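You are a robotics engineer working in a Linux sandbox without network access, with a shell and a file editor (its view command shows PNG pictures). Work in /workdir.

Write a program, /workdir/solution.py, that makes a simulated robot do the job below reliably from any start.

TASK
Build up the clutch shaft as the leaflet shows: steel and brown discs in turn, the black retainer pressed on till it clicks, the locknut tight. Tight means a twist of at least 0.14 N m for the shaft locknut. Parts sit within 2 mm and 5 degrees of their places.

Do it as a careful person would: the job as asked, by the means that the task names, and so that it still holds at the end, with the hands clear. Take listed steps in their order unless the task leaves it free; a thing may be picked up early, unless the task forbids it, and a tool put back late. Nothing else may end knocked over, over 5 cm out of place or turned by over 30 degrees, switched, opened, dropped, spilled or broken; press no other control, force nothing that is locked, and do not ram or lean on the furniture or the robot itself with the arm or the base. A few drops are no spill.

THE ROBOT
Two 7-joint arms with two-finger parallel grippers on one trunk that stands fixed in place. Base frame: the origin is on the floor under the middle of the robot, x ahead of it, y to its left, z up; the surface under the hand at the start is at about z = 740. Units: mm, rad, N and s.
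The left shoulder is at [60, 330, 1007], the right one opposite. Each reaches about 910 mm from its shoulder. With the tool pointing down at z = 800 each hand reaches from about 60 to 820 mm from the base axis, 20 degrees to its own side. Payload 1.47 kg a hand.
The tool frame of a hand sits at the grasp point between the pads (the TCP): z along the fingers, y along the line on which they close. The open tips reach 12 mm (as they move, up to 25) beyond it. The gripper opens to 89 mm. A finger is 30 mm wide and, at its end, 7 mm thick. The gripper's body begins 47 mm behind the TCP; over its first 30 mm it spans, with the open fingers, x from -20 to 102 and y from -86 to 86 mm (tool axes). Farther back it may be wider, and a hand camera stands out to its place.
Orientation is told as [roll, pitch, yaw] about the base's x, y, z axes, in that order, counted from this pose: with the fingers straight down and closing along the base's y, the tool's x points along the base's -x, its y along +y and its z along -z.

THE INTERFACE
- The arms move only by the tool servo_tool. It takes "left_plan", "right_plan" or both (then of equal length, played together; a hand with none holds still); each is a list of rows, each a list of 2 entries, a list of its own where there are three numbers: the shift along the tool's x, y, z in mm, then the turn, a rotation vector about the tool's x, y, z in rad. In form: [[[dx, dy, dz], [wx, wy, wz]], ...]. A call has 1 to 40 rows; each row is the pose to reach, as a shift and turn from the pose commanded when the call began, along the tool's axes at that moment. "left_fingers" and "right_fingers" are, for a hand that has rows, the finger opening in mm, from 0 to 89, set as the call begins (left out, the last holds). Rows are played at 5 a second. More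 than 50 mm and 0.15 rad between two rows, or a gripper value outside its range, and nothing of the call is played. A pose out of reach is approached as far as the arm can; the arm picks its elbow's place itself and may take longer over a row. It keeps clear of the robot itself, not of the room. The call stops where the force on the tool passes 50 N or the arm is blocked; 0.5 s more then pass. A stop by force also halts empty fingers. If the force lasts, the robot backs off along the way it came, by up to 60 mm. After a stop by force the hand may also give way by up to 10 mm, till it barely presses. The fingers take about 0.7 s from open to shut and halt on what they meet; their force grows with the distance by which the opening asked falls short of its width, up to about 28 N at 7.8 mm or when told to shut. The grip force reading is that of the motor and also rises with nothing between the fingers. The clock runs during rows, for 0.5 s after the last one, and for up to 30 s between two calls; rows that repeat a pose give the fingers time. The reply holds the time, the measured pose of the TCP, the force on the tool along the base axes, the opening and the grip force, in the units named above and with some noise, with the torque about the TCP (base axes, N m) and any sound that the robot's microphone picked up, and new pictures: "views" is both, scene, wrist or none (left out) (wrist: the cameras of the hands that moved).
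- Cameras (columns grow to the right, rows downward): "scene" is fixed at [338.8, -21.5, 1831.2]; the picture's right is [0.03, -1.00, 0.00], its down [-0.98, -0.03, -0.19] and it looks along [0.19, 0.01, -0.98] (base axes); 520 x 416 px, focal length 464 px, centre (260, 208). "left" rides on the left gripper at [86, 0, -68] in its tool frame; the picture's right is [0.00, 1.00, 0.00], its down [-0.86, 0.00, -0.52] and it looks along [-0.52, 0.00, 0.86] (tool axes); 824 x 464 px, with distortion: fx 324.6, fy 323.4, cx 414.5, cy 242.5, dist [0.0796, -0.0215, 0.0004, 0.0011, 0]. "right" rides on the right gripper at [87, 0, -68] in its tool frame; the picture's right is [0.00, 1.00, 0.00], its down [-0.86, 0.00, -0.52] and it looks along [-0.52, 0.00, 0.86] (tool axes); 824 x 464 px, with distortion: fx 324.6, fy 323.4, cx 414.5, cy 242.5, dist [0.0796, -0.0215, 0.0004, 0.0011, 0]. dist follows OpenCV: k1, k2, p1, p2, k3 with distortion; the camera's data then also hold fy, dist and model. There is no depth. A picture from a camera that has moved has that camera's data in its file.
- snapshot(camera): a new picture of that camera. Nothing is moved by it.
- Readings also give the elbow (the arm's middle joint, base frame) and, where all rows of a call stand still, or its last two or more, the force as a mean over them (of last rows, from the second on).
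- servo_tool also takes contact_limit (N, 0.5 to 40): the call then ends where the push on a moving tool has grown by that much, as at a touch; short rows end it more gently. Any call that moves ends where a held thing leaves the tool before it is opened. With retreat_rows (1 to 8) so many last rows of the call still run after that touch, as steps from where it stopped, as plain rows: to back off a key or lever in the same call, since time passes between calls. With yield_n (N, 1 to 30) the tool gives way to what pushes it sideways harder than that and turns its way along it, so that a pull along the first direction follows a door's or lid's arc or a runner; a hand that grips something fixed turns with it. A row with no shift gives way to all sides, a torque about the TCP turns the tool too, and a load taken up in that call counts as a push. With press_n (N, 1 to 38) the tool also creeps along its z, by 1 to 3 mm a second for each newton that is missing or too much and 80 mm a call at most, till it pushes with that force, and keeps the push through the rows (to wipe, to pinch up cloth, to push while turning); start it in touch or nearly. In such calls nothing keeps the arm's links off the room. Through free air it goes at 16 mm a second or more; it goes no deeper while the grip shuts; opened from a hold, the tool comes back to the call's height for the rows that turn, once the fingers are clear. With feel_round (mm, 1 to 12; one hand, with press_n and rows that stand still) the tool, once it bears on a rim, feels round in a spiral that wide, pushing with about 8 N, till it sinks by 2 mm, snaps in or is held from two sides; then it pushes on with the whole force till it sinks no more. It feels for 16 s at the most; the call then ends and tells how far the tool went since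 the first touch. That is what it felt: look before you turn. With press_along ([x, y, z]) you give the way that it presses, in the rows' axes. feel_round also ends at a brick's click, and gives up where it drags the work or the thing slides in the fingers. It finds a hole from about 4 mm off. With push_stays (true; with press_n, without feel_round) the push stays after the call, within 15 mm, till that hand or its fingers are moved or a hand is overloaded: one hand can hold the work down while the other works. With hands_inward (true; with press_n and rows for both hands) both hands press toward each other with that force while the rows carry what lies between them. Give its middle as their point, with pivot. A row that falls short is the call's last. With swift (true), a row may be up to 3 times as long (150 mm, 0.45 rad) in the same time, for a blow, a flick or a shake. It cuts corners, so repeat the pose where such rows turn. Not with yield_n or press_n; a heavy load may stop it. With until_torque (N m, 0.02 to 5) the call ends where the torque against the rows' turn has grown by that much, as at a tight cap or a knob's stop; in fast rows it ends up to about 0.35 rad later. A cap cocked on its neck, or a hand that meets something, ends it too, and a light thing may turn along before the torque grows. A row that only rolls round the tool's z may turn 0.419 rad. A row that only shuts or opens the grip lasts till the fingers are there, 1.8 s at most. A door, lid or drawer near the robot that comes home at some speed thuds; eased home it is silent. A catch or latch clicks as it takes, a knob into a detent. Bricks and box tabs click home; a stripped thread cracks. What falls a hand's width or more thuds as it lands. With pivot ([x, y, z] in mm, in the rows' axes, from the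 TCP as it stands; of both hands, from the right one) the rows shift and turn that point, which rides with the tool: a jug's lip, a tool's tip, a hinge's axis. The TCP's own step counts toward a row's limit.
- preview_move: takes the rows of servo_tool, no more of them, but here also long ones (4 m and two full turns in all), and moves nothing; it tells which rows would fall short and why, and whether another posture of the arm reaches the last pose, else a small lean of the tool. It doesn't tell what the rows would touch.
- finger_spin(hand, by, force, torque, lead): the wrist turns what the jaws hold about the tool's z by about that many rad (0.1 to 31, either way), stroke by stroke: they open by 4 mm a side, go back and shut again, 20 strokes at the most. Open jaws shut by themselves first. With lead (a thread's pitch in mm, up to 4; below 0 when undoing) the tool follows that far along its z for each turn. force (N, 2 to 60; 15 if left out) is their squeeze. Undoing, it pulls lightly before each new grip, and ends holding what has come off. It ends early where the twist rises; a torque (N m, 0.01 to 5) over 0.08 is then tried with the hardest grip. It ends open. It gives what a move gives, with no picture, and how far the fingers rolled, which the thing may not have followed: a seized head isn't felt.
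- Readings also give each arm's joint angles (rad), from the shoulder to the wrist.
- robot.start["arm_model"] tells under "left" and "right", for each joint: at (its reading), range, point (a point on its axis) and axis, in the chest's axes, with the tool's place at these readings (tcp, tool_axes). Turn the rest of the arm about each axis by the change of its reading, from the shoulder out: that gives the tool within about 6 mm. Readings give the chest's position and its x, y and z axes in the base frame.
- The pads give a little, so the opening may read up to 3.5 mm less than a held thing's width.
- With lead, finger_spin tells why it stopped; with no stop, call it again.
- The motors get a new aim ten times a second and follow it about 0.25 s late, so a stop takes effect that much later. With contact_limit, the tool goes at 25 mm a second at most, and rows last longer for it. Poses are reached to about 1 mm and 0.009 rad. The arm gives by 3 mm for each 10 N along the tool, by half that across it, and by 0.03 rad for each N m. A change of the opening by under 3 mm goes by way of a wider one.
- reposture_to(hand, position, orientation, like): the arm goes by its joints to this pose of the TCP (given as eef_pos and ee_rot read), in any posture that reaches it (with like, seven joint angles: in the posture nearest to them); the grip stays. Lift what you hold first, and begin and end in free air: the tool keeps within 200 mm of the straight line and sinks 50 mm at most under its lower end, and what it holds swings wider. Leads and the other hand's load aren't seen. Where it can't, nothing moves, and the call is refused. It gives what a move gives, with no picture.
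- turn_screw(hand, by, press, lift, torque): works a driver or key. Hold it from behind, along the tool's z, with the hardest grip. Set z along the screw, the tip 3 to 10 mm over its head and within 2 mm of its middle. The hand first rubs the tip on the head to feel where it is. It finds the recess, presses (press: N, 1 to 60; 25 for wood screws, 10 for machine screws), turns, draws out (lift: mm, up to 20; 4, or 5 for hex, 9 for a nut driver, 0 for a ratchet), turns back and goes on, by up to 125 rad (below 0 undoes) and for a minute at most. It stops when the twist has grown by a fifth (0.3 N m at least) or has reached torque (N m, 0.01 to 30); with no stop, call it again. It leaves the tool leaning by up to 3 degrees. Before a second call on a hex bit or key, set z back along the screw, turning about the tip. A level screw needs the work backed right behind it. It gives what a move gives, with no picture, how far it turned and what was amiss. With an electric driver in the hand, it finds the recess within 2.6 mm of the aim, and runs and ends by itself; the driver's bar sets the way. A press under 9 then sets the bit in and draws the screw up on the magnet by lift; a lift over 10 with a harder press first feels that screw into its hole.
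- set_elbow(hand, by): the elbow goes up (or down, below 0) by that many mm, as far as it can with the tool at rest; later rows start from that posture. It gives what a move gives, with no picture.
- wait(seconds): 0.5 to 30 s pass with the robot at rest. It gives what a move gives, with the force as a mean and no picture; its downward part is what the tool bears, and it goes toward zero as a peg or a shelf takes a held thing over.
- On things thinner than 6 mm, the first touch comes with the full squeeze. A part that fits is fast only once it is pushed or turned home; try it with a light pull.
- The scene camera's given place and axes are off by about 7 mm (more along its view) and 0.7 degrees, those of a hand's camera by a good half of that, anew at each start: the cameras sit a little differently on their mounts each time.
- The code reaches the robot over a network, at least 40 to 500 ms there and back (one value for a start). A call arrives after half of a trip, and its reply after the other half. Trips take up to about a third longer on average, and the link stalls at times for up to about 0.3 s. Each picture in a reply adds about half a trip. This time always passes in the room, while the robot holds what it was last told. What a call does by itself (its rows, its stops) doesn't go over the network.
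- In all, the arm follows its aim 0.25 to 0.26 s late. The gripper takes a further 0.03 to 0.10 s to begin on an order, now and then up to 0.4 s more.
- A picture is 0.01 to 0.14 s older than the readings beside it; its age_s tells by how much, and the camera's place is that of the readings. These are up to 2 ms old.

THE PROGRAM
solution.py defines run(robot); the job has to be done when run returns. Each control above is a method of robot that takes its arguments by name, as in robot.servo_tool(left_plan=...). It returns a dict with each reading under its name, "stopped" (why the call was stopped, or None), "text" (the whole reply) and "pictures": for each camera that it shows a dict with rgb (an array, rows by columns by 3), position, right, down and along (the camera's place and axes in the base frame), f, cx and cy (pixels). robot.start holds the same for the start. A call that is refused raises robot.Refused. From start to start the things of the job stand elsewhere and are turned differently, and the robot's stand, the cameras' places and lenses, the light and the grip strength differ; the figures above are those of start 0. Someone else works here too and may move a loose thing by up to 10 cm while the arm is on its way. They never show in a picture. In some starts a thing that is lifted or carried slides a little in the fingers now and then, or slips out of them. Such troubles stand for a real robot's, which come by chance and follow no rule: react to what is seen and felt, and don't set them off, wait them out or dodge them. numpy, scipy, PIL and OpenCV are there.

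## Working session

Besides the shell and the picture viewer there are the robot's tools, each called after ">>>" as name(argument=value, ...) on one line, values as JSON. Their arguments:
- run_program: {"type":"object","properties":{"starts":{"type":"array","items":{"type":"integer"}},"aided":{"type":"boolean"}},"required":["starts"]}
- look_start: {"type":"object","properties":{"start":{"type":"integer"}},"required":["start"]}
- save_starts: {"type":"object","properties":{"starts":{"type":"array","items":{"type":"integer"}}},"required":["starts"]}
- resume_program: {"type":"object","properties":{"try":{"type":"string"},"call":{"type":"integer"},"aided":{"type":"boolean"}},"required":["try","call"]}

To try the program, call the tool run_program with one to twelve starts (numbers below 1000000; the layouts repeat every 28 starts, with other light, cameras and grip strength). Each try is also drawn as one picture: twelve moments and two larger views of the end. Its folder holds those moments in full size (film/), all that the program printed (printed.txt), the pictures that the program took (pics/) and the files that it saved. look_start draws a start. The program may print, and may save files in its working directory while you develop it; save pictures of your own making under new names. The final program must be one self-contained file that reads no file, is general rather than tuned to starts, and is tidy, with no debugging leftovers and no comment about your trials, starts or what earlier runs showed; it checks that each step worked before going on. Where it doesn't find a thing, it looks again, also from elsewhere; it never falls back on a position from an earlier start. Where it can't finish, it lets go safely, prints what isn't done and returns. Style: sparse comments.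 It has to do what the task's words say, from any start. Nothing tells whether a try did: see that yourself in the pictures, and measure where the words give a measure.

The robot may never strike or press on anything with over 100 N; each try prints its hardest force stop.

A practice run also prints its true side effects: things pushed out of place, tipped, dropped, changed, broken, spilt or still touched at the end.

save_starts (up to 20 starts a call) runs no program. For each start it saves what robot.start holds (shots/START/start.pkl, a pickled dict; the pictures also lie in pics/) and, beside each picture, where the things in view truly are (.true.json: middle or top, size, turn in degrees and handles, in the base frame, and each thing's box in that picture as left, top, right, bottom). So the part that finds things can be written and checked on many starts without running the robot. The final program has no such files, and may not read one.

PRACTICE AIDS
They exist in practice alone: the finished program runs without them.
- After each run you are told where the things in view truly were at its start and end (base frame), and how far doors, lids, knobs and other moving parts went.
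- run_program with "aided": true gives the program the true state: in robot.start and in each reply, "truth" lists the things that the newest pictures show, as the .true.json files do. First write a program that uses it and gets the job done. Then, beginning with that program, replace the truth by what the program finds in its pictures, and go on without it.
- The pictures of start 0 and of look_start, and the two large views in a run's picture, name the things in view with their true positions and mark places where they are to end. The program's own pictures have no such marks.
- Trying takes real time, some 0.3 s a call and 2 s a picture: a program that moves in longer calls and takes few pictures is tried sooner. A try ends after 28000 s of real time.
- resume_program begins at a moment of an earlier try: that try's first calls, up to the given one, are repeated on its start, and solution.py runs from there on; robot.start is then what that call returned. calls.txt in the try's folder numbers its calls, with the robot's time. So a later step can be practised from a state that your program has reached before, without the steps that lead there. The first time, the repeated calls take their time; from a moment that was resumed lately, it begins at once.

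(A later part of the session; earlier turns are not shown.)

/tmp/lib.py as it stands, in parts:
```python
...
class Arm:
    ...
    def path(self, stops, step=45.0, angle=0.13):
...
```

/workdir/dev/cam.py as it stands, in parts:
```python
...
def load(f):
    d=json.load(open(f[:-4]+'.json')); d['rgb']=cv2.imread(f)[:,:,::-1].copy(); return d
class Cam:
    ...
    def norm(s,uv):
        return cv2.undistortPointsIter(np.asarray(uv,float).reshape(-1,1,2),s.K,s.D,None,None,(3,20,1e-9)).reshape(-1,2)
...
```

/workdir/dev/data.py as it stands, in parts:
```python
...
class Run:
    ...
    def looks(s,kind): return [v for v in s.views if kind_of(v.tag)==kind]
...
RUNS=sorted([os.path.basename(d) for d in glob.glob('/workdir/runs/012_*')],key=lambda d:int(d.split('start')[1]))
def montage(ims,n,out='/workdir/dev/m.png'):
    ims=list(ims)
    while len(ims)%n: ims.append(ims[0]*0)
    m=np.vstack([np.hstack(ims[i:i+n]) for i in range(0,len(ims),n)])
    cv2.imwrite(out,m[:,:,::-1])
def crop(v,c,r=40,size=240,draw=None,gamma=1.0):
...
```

View /workdir/dev/m.png

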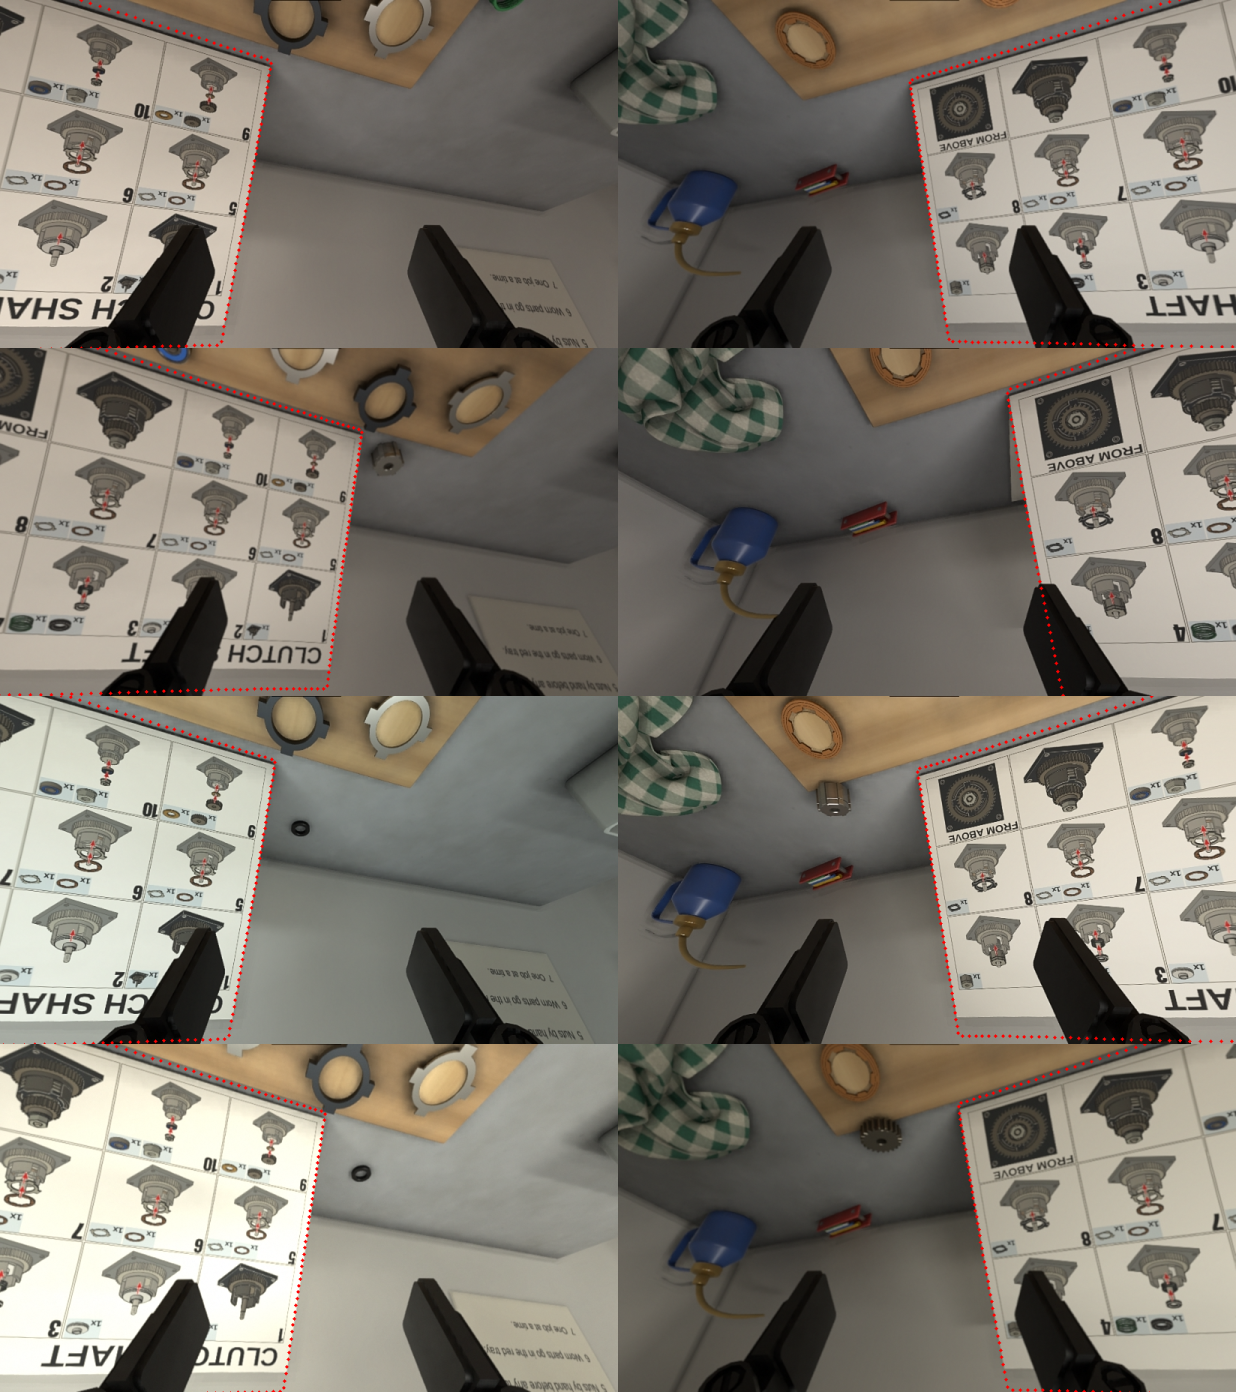

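```bash
cd /workdir; ls runs runs/008* runs/010*; cat dev/exp.py | head -70; head -c 5000 runs/008*/printed.txt; echo ......; tail -c 2500 runs/010*/printed.txt
```

```text
runs:
003_start0
004_start0
005_start0
006_start0
007_start2
008_start2
009_start2
010_start2
011_start21
011_start6
012_start0
012_start1
012_start12
012_start15
012_start20
012_start22
012_start26
012_start27
012_start3
012_start5

runs/008_start2:
calls.txt
film
film.png
pics
printed.txt
solution.py

runs/010_start2:
calls.txt
film
film.png
pics
printed.txt
solution.py
import numpy as np, cv2, pickle
from scipy.spatial.transform import Rotation as Rot
R0=np.diag([-1.,1.,-1.])
def rpy(r,p,y): return Rot.from_euler('xyz',[r,p,y]).as_matrix()@R0
def tip(w): return -29.8+np.sqrt(55**2-((w-18.6)/2)**2)
class B:
    def __init__(s,robot):
        s.r=robot; s.last=robot.start; s.cmd={h:s.pose(h) for h in('left','right')}; s.n={'left':1,'right':1}
        s.T={}; s.upd(robot.start)
    def upd(s,r):
        s.T=r.get('truth') or s.T
    def truth(s,name=''):
        r=s.r.snapshot(camera='scene'); t=r['truth']
        t=t['things'] if isinstance(t,dict) else t
        return [x for x in t if name in x['name']]
    def pose(s,h):
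        return np.array(s.last[h+'_eef_pos'],float), rpy(*s.last[h+'_ee_rot'])
    def show(s,h,tag):
        L=s.last; extra=[l for l in L['text'].split('\n') if not l.startswith(('left','right','chest','time'))]
        print(f"{L['time_s']:6.1f}",h[0],tag,'->',L[h+'_eef_pos'],L[h+'_ee_rot'],'F',L[h+'_contact_force'],'T',L[h+'_torque'],'w',L[h+'_grip_width'],L[h+'_grasp_force'],' | '.join(extra).replace('; the commanded pose now lies on the row\'s line, as far along as the tool got','').replace('the force on the tool changed by as much as was asked','touch'))
    def go(s,h,p=None,R=None,step=45,astep=0.14,hold=0,fingers=None,quiet=False,**kw):
        p0,Rc=s.cmd[h]
        if R is None:R=Rc
        if p is None:p=p0
        p=np.array(p,float)
        d=Rc.T@(p-p0); w=Rot.from_matrix(Rc.T@R).as_rotvec()
        n=int(min(40-hold,max(1,np.ceil(np.linalg.norm(d)/step),np.ceil(np.linalg.norm(w)/astep))))
        rows=[[list(d*k/n),list(w*k/n)] for k in range(1,n+1)]
        rows+=[rows[-1]]*hold
        a={h+'_plan':rows}
        if fingers is not None:a[h+'_fingers']=fingers
        s.last=s.r.servo_tool(**a,**kw)
        m,Rm=s.pose(h)
        if 'press_n' in kw or 'yield_n' in kw: s.cmd[h]=(m,R); s.n[h]=1
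        elif s.last['stopped']:
            u=(p-p0)/max(np.linalg.norm(p-p0),1e-6); s.cmd[h]=(p0+u*(u@(m-p0)),R if np.linalg.norm(w)<.02 else Rm)
        elif np.linalg.norm(m-p)>5: s.cmd[h]=(m,Rm); s.n[h]=1; print('SHORT')
        else:
            if np.linalg.norm(s.last[h+'_contact_force'])<2.5:
                s.n[h]=min(s.n[h]+1,8); p=p+(m-p)/s.n[h]
            s.cmd[h]=(p,R)
        if not quiet or s.last['stopped']: s.show(h,'go %s'%np.round(p,1))
        return s.last
    def call(s,h,f,**kw):
        s.last=getattr(s.r,f)(**kw); s.cmd[h]=s.pose(h); s.n[h]=1; s.show(h,f); return s.last
    def over(s,h,xy,yaw=0,fingers=None,z=935,**kw):
        p,R=s.cmd[h]
        if p[2]<z-5: s.go(h,[p[0],p[1],z],quiet=True)
        s.go(h,[xy[0],xy[1],z],rpy(0,0,yaw),fingers=fingers,quiet=True,**kw)
    def pick(s,h,xy,w,ztip,yaw=0,sq=0):
        s.over(h,xy,yaw,fingers=min(89,w+14))
        s.go(h,[xy[0],xy[1],ztip+tip(w)+15],quiet=True)
        s.go(h,[xy[0],xy[1],ztip+tip(w)],step=5,contact_limit=6)
        s.go(h,fingers=sq,hold=3)
        p=s.cmd[h][0]; s.go(h,p+[0,0,25],step=8,hold=1,views='wrist')
    def park(s,h):
        s.over(h,[380,330 if h=='left' else -330],0,z=960)
    def look(s,h,C):
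        s.over(h,[C[0]-20,C[1]],0,z=915,fingers=89,hold=3,views='wrist')
        for x in s.truth():
            if 'centre' in x and np.hypot(x['centre'][0]-C[0],x['centre'][1]-C[1])<50: print('     T',x['name'],x['centre'],x.get('yaw'),x.get('tilt'),x.get('foot_top_z'))
        for x in (s.last['truth']['things'] if isinstance(s.last['truth'],dict) else s.last['truth']):
            if 'centre' in x and np.hypot(x['centre'][0]-C[0],x['centre'][1]-C[1])<50: print('     W',x['name'],x['centre'],x.get('yaw'),x.get('tilt'),x.get('foot_top_z'))
  94.4 l go [684.1   5.8 796.2] -> [684.4, 5.2, 795.4] [-0.003, 0.0, 0.386] F [-0.7, 0.2, 0.5] T [-0.02, -0.01, 0.0] w 52.1 0.2 
  96.3 l go [684.2   5.8 796.1] -> [684.7, 5.5, 795.9] [-0.005, -0.002, 0.388] F [-0.3, 0.4, 0.3] T [0.01, 0.02, 0.03] w 38.0 27.2 
  97.9 l go [684.1   5.8 821.1] -> [683.9, 5.6, 821.2] [-0.005, -0.002, 0.388] F [-0.2, -1.0, -1.6] T [-0.02, 0.02, -0.02] w 38.0 28.1 
 102.1 l go [554.4 -19.4 919.9] -> [555.1, -19.7, 919.4] [0.0, -0.002, 0.527] F [-0.1, 0.7, -1.0] T [0.0, -0.02, -0.02] w 38.0 28.1 
 107.8 l go [554.2 -19.5 847. ] -> [553.8, -19.9, 846.8] [0.0, -0.002, 0.525] F [0.4, 0.3, -1.4] T [0.01, 0.01, 0.03] w 38.0 28.4 
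 109.6 l go [554.2 -19.5 847. ] -> [553.8, -19.9, 846.8] [0.0, -0.002, 0.525] F [0.4, -0.3, -0.5] T [0.0, 0.04, 0.01] w 42.3 0.0 
     T clutch piston [554.0, -20.0, 793.0] -112.0 0 [782.0, 803.0]
     T green return spring [554.0, -20.0, 800.0] -14.0 0 [793.0, 807.0]
     T splined hub [554.0, -19.0, 809.0] 150.0 0 [794.0, 823.0]
     T black spring retainer [554.0, -19.0, 811.0] -129.0 0 [807.0, 815.0]
     T clutch basket [554.0, -19.0, 811.0] -90.0 0 [752.0, 870.0]
     W clutch piston [554.0, -20.0, 793.0] -112.0 0 [782.0, 803.0]
     W green return spring [554.0, -20.0, 800.0] -14.0 0 [793.0, 807.0]
     W splined hub [554.0, -19.0, 809.0] 150.0 0 [794.0, 823.0]
     W black spring retainer [554.0, -19.0, 811.0] -129.0 0 [807.0, 815.0]
     W clutch basket [554.0, -19.0, 811.0] -90.0 0 [752.0, 870.0]
 118.9 l go [639.9 185.  777.2] -> [639.5, 184.6, 776.6] [-0.001, -0.004, 0.0] F [0.7, 0.0, -0.2] T [-0.02, 0.02, -0.01] w 81.6 0.1 
 120.5 l go [639.9 184.9 777.3] -> [639.9, 184.7, 777.4] [-0.001, -0.005, 0.0] F [-0.5, 0.2, 0.7] T [-0.02, -0.03, 0.0] w 67.9 28.3 
 122.2 l go [640.  184.9 802.3] -> [640.4, 184.4, 802.6] [-0.001, -0.005, 0.0] F [1.2, -0.5, -0.6] T [0.0, 0.0, -0.01] w 67.9 27.5 
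 128.0 l go [554.2 -19.4 850. ] -> [553.3, -19.1, 850.4] [-0.001, -0.005, 0.0] F [-0.1, 0.8, -0.1] T [-0.01, 0.0, 0.02] w 67.9 27.5 
 130.4 l go [554.3 -19.4 825. ] -> [555.2, -19.1, 839.0] [0.0, -0.005, 0.0] F [0.3, 0.9, -0.1] T [0.03, 0.0, -0.02] w 67.9 28.2 stopped in row 8 (left hand): touch
 132.1 l go [554.3 -19.5 839. ] -> [554.9, -20.2, 839.0] [-0.001, -0.005, 0.0] F [-0.3, -0.2, 0.3] T [-0.02, 0.01, -0.03] w 73.4 0.1 
     T clutch piston [554.0, -20.0, 793.0] -112.0 0 [782.0, 803.0]
     T green return spring [554.0, -20.0, 800.0] -14.0 0 [793.0, 807.0]
     T splined hub [554.0, -19.0, 809.0] 150.0 0 [794.0, 823.0]
     T lugged steel disc [554.0, -20.0, 794.0] -90.0 0 [793.0, 796.0]
     T black spring retainer [554.0, -19.0, 811.0] -129.0 0 [807.0, 815.0]
     T clutch basket [554.0, -19.0, 811.0] -90.0 0 [752.0, 870.0]
     W clutch piston [554.0, -20.0, 793.0] -112.0 0 [782.0, 803.0]
     W green return spring [554.0, -20.0, 800.0] -14.0 0 [793.0, 807.0]
     W splined hub [554.0, -19.0, 809.0] 150.0 0 [794.0, 823.0]
     W lugged steel disc [554.0, -20.0, 794.0] -90.0 0 [793.0, 796.0]
     W black spring retainer [554.0, -19.0, 811.0] -129.0 0 [807.0, 815.0]
     W clutch basket [554.0, -19.0, 811.0] -90.0 0 [752.0, 870.0]
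 145.2 r go [ 640.  -224.8  781.5] -> [639.8, -224.3, 781.0] [0.0, 0.0, 0.002] F [0.6, 1.4, 0.2] T [-0.03, 0.01, -0.01] w 68.7 0.2 
 147.4 r go [ 639.9 -224.7  781.4] -> [639.9, -224.4, 781.1] [0.0, 0.0, 0.002] F [0.3, 0.9, 0.5] T [-0.07, -0.01, 0.02] w 55.3 28.2 
 149.1 r go [ 640.  -224.7  806.3] -> [640.0, -224.5, 806.1] [0.0, 0.0, 0.002] F [0.0, -0.3, 0.3] T [-0.01, 0.01, 0.0] w 55.3 27.5 
 154.1 r go [554.3 -19.5 855. ] -> [554.3, -20.3, 855.3] [0.0, 0.0, 0.002] F [0.2, -0.1, -0.5] T [0.03, -0.03, -0.03] w 55.3 28.0 
 156.5 r go [554.3 -19.4 835. ] -> [555.1, -19.6, 843.0] [0.0, 0.0, 0.002] F [0.8, -0.1, 0.3] T [0.01, -0.02, 0.0] w 55.3 27.6 stopped in row 8 (right hand): touch
 159.0 r go [554.3 -19.4 843. ] -> [554.1, -19.2, 843.1] [0.0, 0.0, 0.002] F [0.3, 0.9, -0.5] T [0.01, 0.02, 0.05] w 61.2 0.0 
     T clutch piston [554.0, -20.0, 793.0] -112.0 0 [782.0, 803.0]
     T splined hub [554.0, -19.0, 809.0] 150.0 0 [794.0, 823.0]
     T lugged steel disc [554.0, -20.0, 794.0] -90.0 0 [793.0, 796.0]
     T brown sintered disc [554.0, -20.0, 818.0] -90.0 17 [807.0, 830.0]
     T clutch basket [554.0, -19.0, 811.0] -90.0 0 [752.0, 870.0]
     W clutch piston [554.0, -20.0, 793.0] -112.0 0 [782.0, 803.0]
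     W splined hub [554.0, -19.0, 809.0] 150.0 0 [794.0, 823.0]
     W lugged steel disc [554.0, -20.0, 794.0] -90.0 0 [793.0, 796.0]
     W brown sintered disc [554.0, -20.0, 818.0] -90.0 17 [807.0, 830.0]
     W clutch basket [554.0, -19.0, 811.0] -90.0 0 [752.0, 870.0]
 172.8 l go [710.  285.  777.4] -> [710.3, 284.6, 777.7] [-0.002, -0.003, -0.003] F [0.0, 0.1, -0.3] T [0.01, -0.02, 0.01] w 81.7 0.0 
 174.7 l go [710.1 284.9 777.4] -> [710.2, 284.5, 777.7] [-0.002, -0.003, -0.003] F [0.5, -0.1, 0.1] T [-0.01, -0.01, -0.01] w 68.1 27.5 
 176.4 l go [709.9 284.9 802.4] -> [709.0, 284.9, 802.1] [-0.002, -0.003, -0.003] F [0.1, 0.......
 stopped: the twist at the wrist rose to the torque asked for
[('shaft locknut', [554.0, -19.0, 860.0], -90.0, 0, [853.0, 867.0]), ('clutch basket', [554.0, -19.0, 811.0], -90.0, 0, [752.0, 870.0])]
 547.3 r finger_spin -> [554.5, -18.6, 884.1] [-0.014, -0.023, -2.11] F [-0.3, 0.2, 0.2] T [-0.01, 0.02, 0.0] w 37.1 0.1 fingers rolled: 0.017 | strokes: 2 | stopped: the twist at the wrist rose to the torque asked for
[('shaft locknut', [554.0, -19.0, 860.0], -90.0, 0, [853.0, 867.0]), ('clutch basket', [554.0, -19.0, 811.0], -90.0, 0, [752.0, 870.0])]
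 559.4 r finger_spin -> [554.6, -18.4, 884.2] [-0.011, -0.023, -2.108] F [0.2, 0.2, 0.7] T [0.02, -0.02, 0.02] w 37.1 0.0 fingers rolled: 0.017 | strokes: 2 | stopped: the twist at the wrist rose to the torque asked for
[('shaft locknut', [554.0, -19.0, 860.0], -90.0, 0, [853.0, 867.0]), ('clutch basket', [554.0, -19.0, 811.0], -90.0, 0, [752.0, 870.0])]
     T splined hub [554.0, -19.0, 809.0] 150.0 0 [794.0, 823.0]
     T lugged steel disc [554.0, -19.0, 806.0] -91.0 0 [804.0, 807.0]
     T brown sintered disc [554.0, -19.0, 809.0] -91.0 0 [807.0, 810.0]
     T lugged steel disc [554.0, -20.0, 794.0] -90.0 0 [793.0, 796.0]
     T lugged steel disc [554.0, -19.0, 800.0] -91.0 0 [798.0, 801.0]
     T brown sintered disc [554.0, -19.0, 803.0] -91.0 0 [801.0, 804.0]
     T thick backing disc [554.0, -19.0, 814.0] -89.0 0 [810.0, 818.0]
     T clutch pinion [554.0, -19.0, 834.0] 129.0 0 [826.0, 842.0]
     T blue sealed bearing [554.0, -19.0, 847.0] 13.0 0 [842.0, 852.0]
     T shaft locknut [554.0, -19.0, 860.0] -90.0 0 [853.0, 867.0]
     T clutch basket [554.0, -19.0, 811.0] -90.0 0 [752.0, 870.0]
     W splined hub [554.0, -19.0, 809.0] 150.0 0 [794.0, 823.0]
     W lugged steel disc [554.0, -19.0, 806.0] -91.0 0 [804.0, 807.0]
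     W brown sintered disc [554.0, -19.0, 809.0] -91.0 0 [807.0, 810.0]
     W lugged steel disc [554.0, -20.0, 794.0] -90.0 0 [793.0, 796.0]
     W lugged steel disc [554.0, -19.0, 800.0] -91.0 0 [798.0, 801.0]
     W brown sintered disc [554.0, -19.0, 803.0] -91.0 0 [801.0, 804.0]
     W thick backing disc [554.0, -19.0, 814.0] -89.0 0 [810.0, 818.0]
     W brass thrust washer [554.0, -19.0, 825.0] -79.0 0 [823.0, 826.0]
     W clutch pinion [554.0, -19.0, 834.0] 129.0 0 [826.0, 842.0]
     W blue sealed bearing [554.0, -19.0, 847.0] 13.0 0 [842.0, 852.0]
     W shaft locknut [554.0, -19.0, 860.0] -90.0 0 [853.0, 867.0]
     W clutch basket [554.0, -19.0, 811.0] -90.0 0 [752.0, 870.0]
```

```bash
cd /workdir/dev; cat > /tmp/t.py <<'E'
import sys; sys.path.insert(0,'/workdir/dev')
from data import *
ims=[]
r=Run(RUNS[0])
for kind in ('steel','brown','washer','backing'):
    for v in r.looks(kind)[:2]:
        t=min([t for t in v.truth if t['kind']==kind and 'size' in t],key=lambda t:np.linalg.norm(t['centre']-v.eye))
        ims.append(crop(v,np.array(t['centre']),45 if kind!='washer' else 25,300,gamma=.7))
montage(ims,4)
E
python /tmp/t.py; grep -rh "peg" /workdir/shots/0/ --include=*.json | head; python -c "
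import json,glob
for f in glob.glob('/workdir/shots/0/**/*.true.json',recursive=True): print(f,[(x['name'],x.get('centre'),x.get('size')) for x in json.load(open(f)) if not any(k in x['name'] for k in ('disc','clutch','spring'))])"
```

```text
Traceback (most recent call last):
  File "<string>", line 3, in <module>
    for f in glob.glob('/workdir/shots/0/**/*.true.json',recursive=True): print(f,[(x['name'],x.get('centre'),x.get('size')) for x in json.load(open(f)) if not any(k in x['name'] for k in ('disc','clutch','spring'))])
                                                                                                                                                                ~~~^^^^^^^^^^^^^^^^^^^^^^^^^^^^^^^^^^^^^^^^^^^^^^^^^^^^
  File "<string>", line 3, in <genexpr>
    for f in glob.glob('/workdir/shots/0/**/*.true.json',recursive=True): print(f,[(x['name'],x.get('centre'),x.get('size')) for x in json.load(open(f)) if not any(k in x['name'] for k in ('disc','clutch','spring'))])
                                                                                                                                                                         ~^^^^^^^^
TypeError: string indices must be integers, not 'str'
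```

View /workdir/dev/m.png

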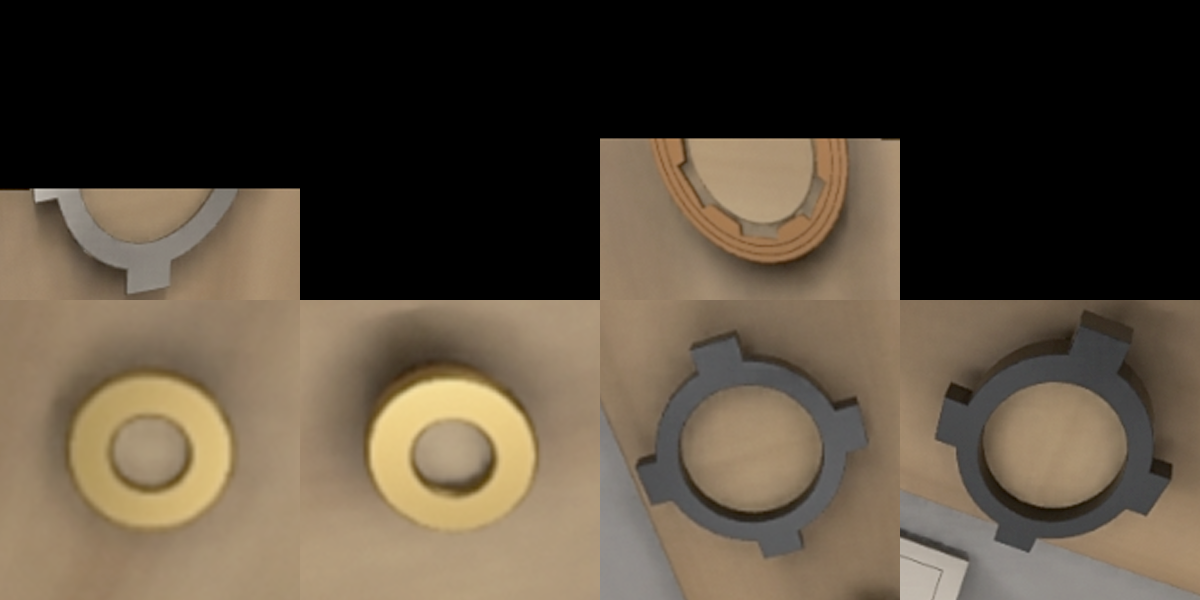

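```bash
cd /workdir; grep -v "^     [TW] " runs/008*/printed.txt | tail -n +16 | cut -c1-230 | head -50; head -c 600 shots/0/pics/*scene*.true.json; ls shots/0 shots/0/pics
```

```text
 154.1 r go [554.3 -19.5 855. ] -> [554.3, -20.3, 855.3] [0.0, 0.0, 0.002] F [0.2, -0.1, -0.5] T [0.03, -0.03, -0.03] w 55.3 28.0 
 156.5 r go [554.3 -19.4 835. ] -> [555.1, -19.6, 843.0] [0.0, 0.0, 0.002] F [0.8, -0.1, 0.3] T [0.01, -0.02, 0.0] w 55.3 27.6 stopped in row 8 (right hand): touch
 159.0 r go [554.3 -19.4 843. ] -> [554.1, -19.2, 843.1] [0.0, 0.0, 0.002] F [0.3, 0.9, -0.5] T [0.01, 0.02, 0.05] w 61.2 0.0 
 172.8 l go [710.  285.  777.4] -> [710.3, 284.6, 777.7] [-0.002, -0.003, -0.003] F [0.0, 0.1, -0.3] T [0.01, -0.02, 0.01] w 81.7 0.0 
 174.7 l go [710.1 284.9 777.4] -> [710.2, 284.5, 777.7] [-0.002, -0.003, -0.003] F [0.5, -0.1, 0.1] T [-0.01, -0.01, -0.01] w 68.1 27.5 
 176.4 l go [709.9 284.9 802.4] -> [709.0, 284.9, 802.1] [-0.002, -0.003, -0.003] F [0.1, 0.0, 0.0] T [-0.01, 0.0, 0.02] w 68.1 28.0 
 182.8 l go [554.2 -19.5 850. ] -> [553.7, -20.1, 849.6] [-0.002, -0.003, -0.003] F [-0.1, 0.8, -1.5] T [-0.02, 0.01, 0.01] w 68.1 28.2 
 185.1 l go [554.3 -19.4 835. ] -> [553.7, -19.2, 838.8] [0.0, -0.003, -0.003] F [0.8, -1.5, 0.5] T [-0.02, -0.01, 0.03] w 68.1 28.5 stopped in row 8 (left hand): touch
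 186.8 l go [554.2 -19.4 838.8] -> [553.7, -19.2, 838.8] [0.0, -0.003, -0.003] F [-1.0, 0.5, 0.3] T [-0.02, 0.0, -0.02] w 73.7 0.1 
 199.0 r go [ 710.  -325.   781.7] -> [709.8, -324.9, 782.6] [0.0, 0.0, 0.002] F [0.0, 0.4, 0.9] T [0.0, 0.0, 0.01] w 68.8 0.0 
 200.9 r go [ 710.  -325.   781.9] -> [709.8, -325.0, 782.9] [0.0, -0.002, 0.002] F [-0.3, 0.4, -0.4] T [0.02, 0.01, 0.01] w 55.2 27.8 
 202.6 r go [ 710.  -325.   806.9] -> [710.1, -324.9, 807.4] [0.0, -0.002, 0.002] F [0.0, 0.1, -0.7] T [-0.03, -0.03, 0.0] w 55.2 28.1 
 207.6 r go [554.3 -19.3 855. ] -> [554.6, -18.6, 854.6] [0.0, -0.002, 0.002] F [0.2, -0.4, -0.1] T [0.03, 0.0, 0.01] w 55.2 27.5 
 210.4 r go [554.3 -19.4 835. ] -> [554.4, -19.0, 843.4] [0.0, 0.0, 0.002] F [-0.2, -0.8, 1.3] T [-0.04, 0.02, 0.0] w 55.2 27.6 stopped in row 10 (right hand): touch
 212.1 r go [554.3 -19.4 843.4] -> [554.1, -19.4, 843.2] [0.0, 0.0, 0.002] F [-1.5, 0.1, 0.4] T [0.0, -0.03, -0.01] w 61.1 0.1 
{"time_s": 0.0, "things": [{"name": "clutch piston", "centre": [452.0, 98.0, 757.0], "size": [56.0, 56.0, 22.0], "yaw": 17.0, "tilt": 14, "foot_top_z": [738.0, 776.0], "box": [203, 244, 227, 269]}, {"name": "green return spring", "centre": [664.0, 372.0, 747.0], "size": [30.0, 29.0, 14.0], "yaw": 15.0, "tilt": 0, "foot_top_z": [740.0, 754.0], "box": [102, 159, 116, 172]}, {"name": "splined hub", "centre": [666.0, -56.0, 766.0], "size": [41.0, 38.0, 29.0], "yaw": 124.0, "tilt": 0, "foot_top_z": [752.0, 781.0], "box": [276, 159, 293, 179]}, {"name": "lugged steel disc", "centre": [710.0, 85.0, 7shots/0:
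pics
start.pkl

shots/0/pics:
000_left.json
000_left.png
000_left.true.json
000_right.json
000_right.png
000_right.true.json
000_scene.json
000_scene.png
000_scene.true.json
```

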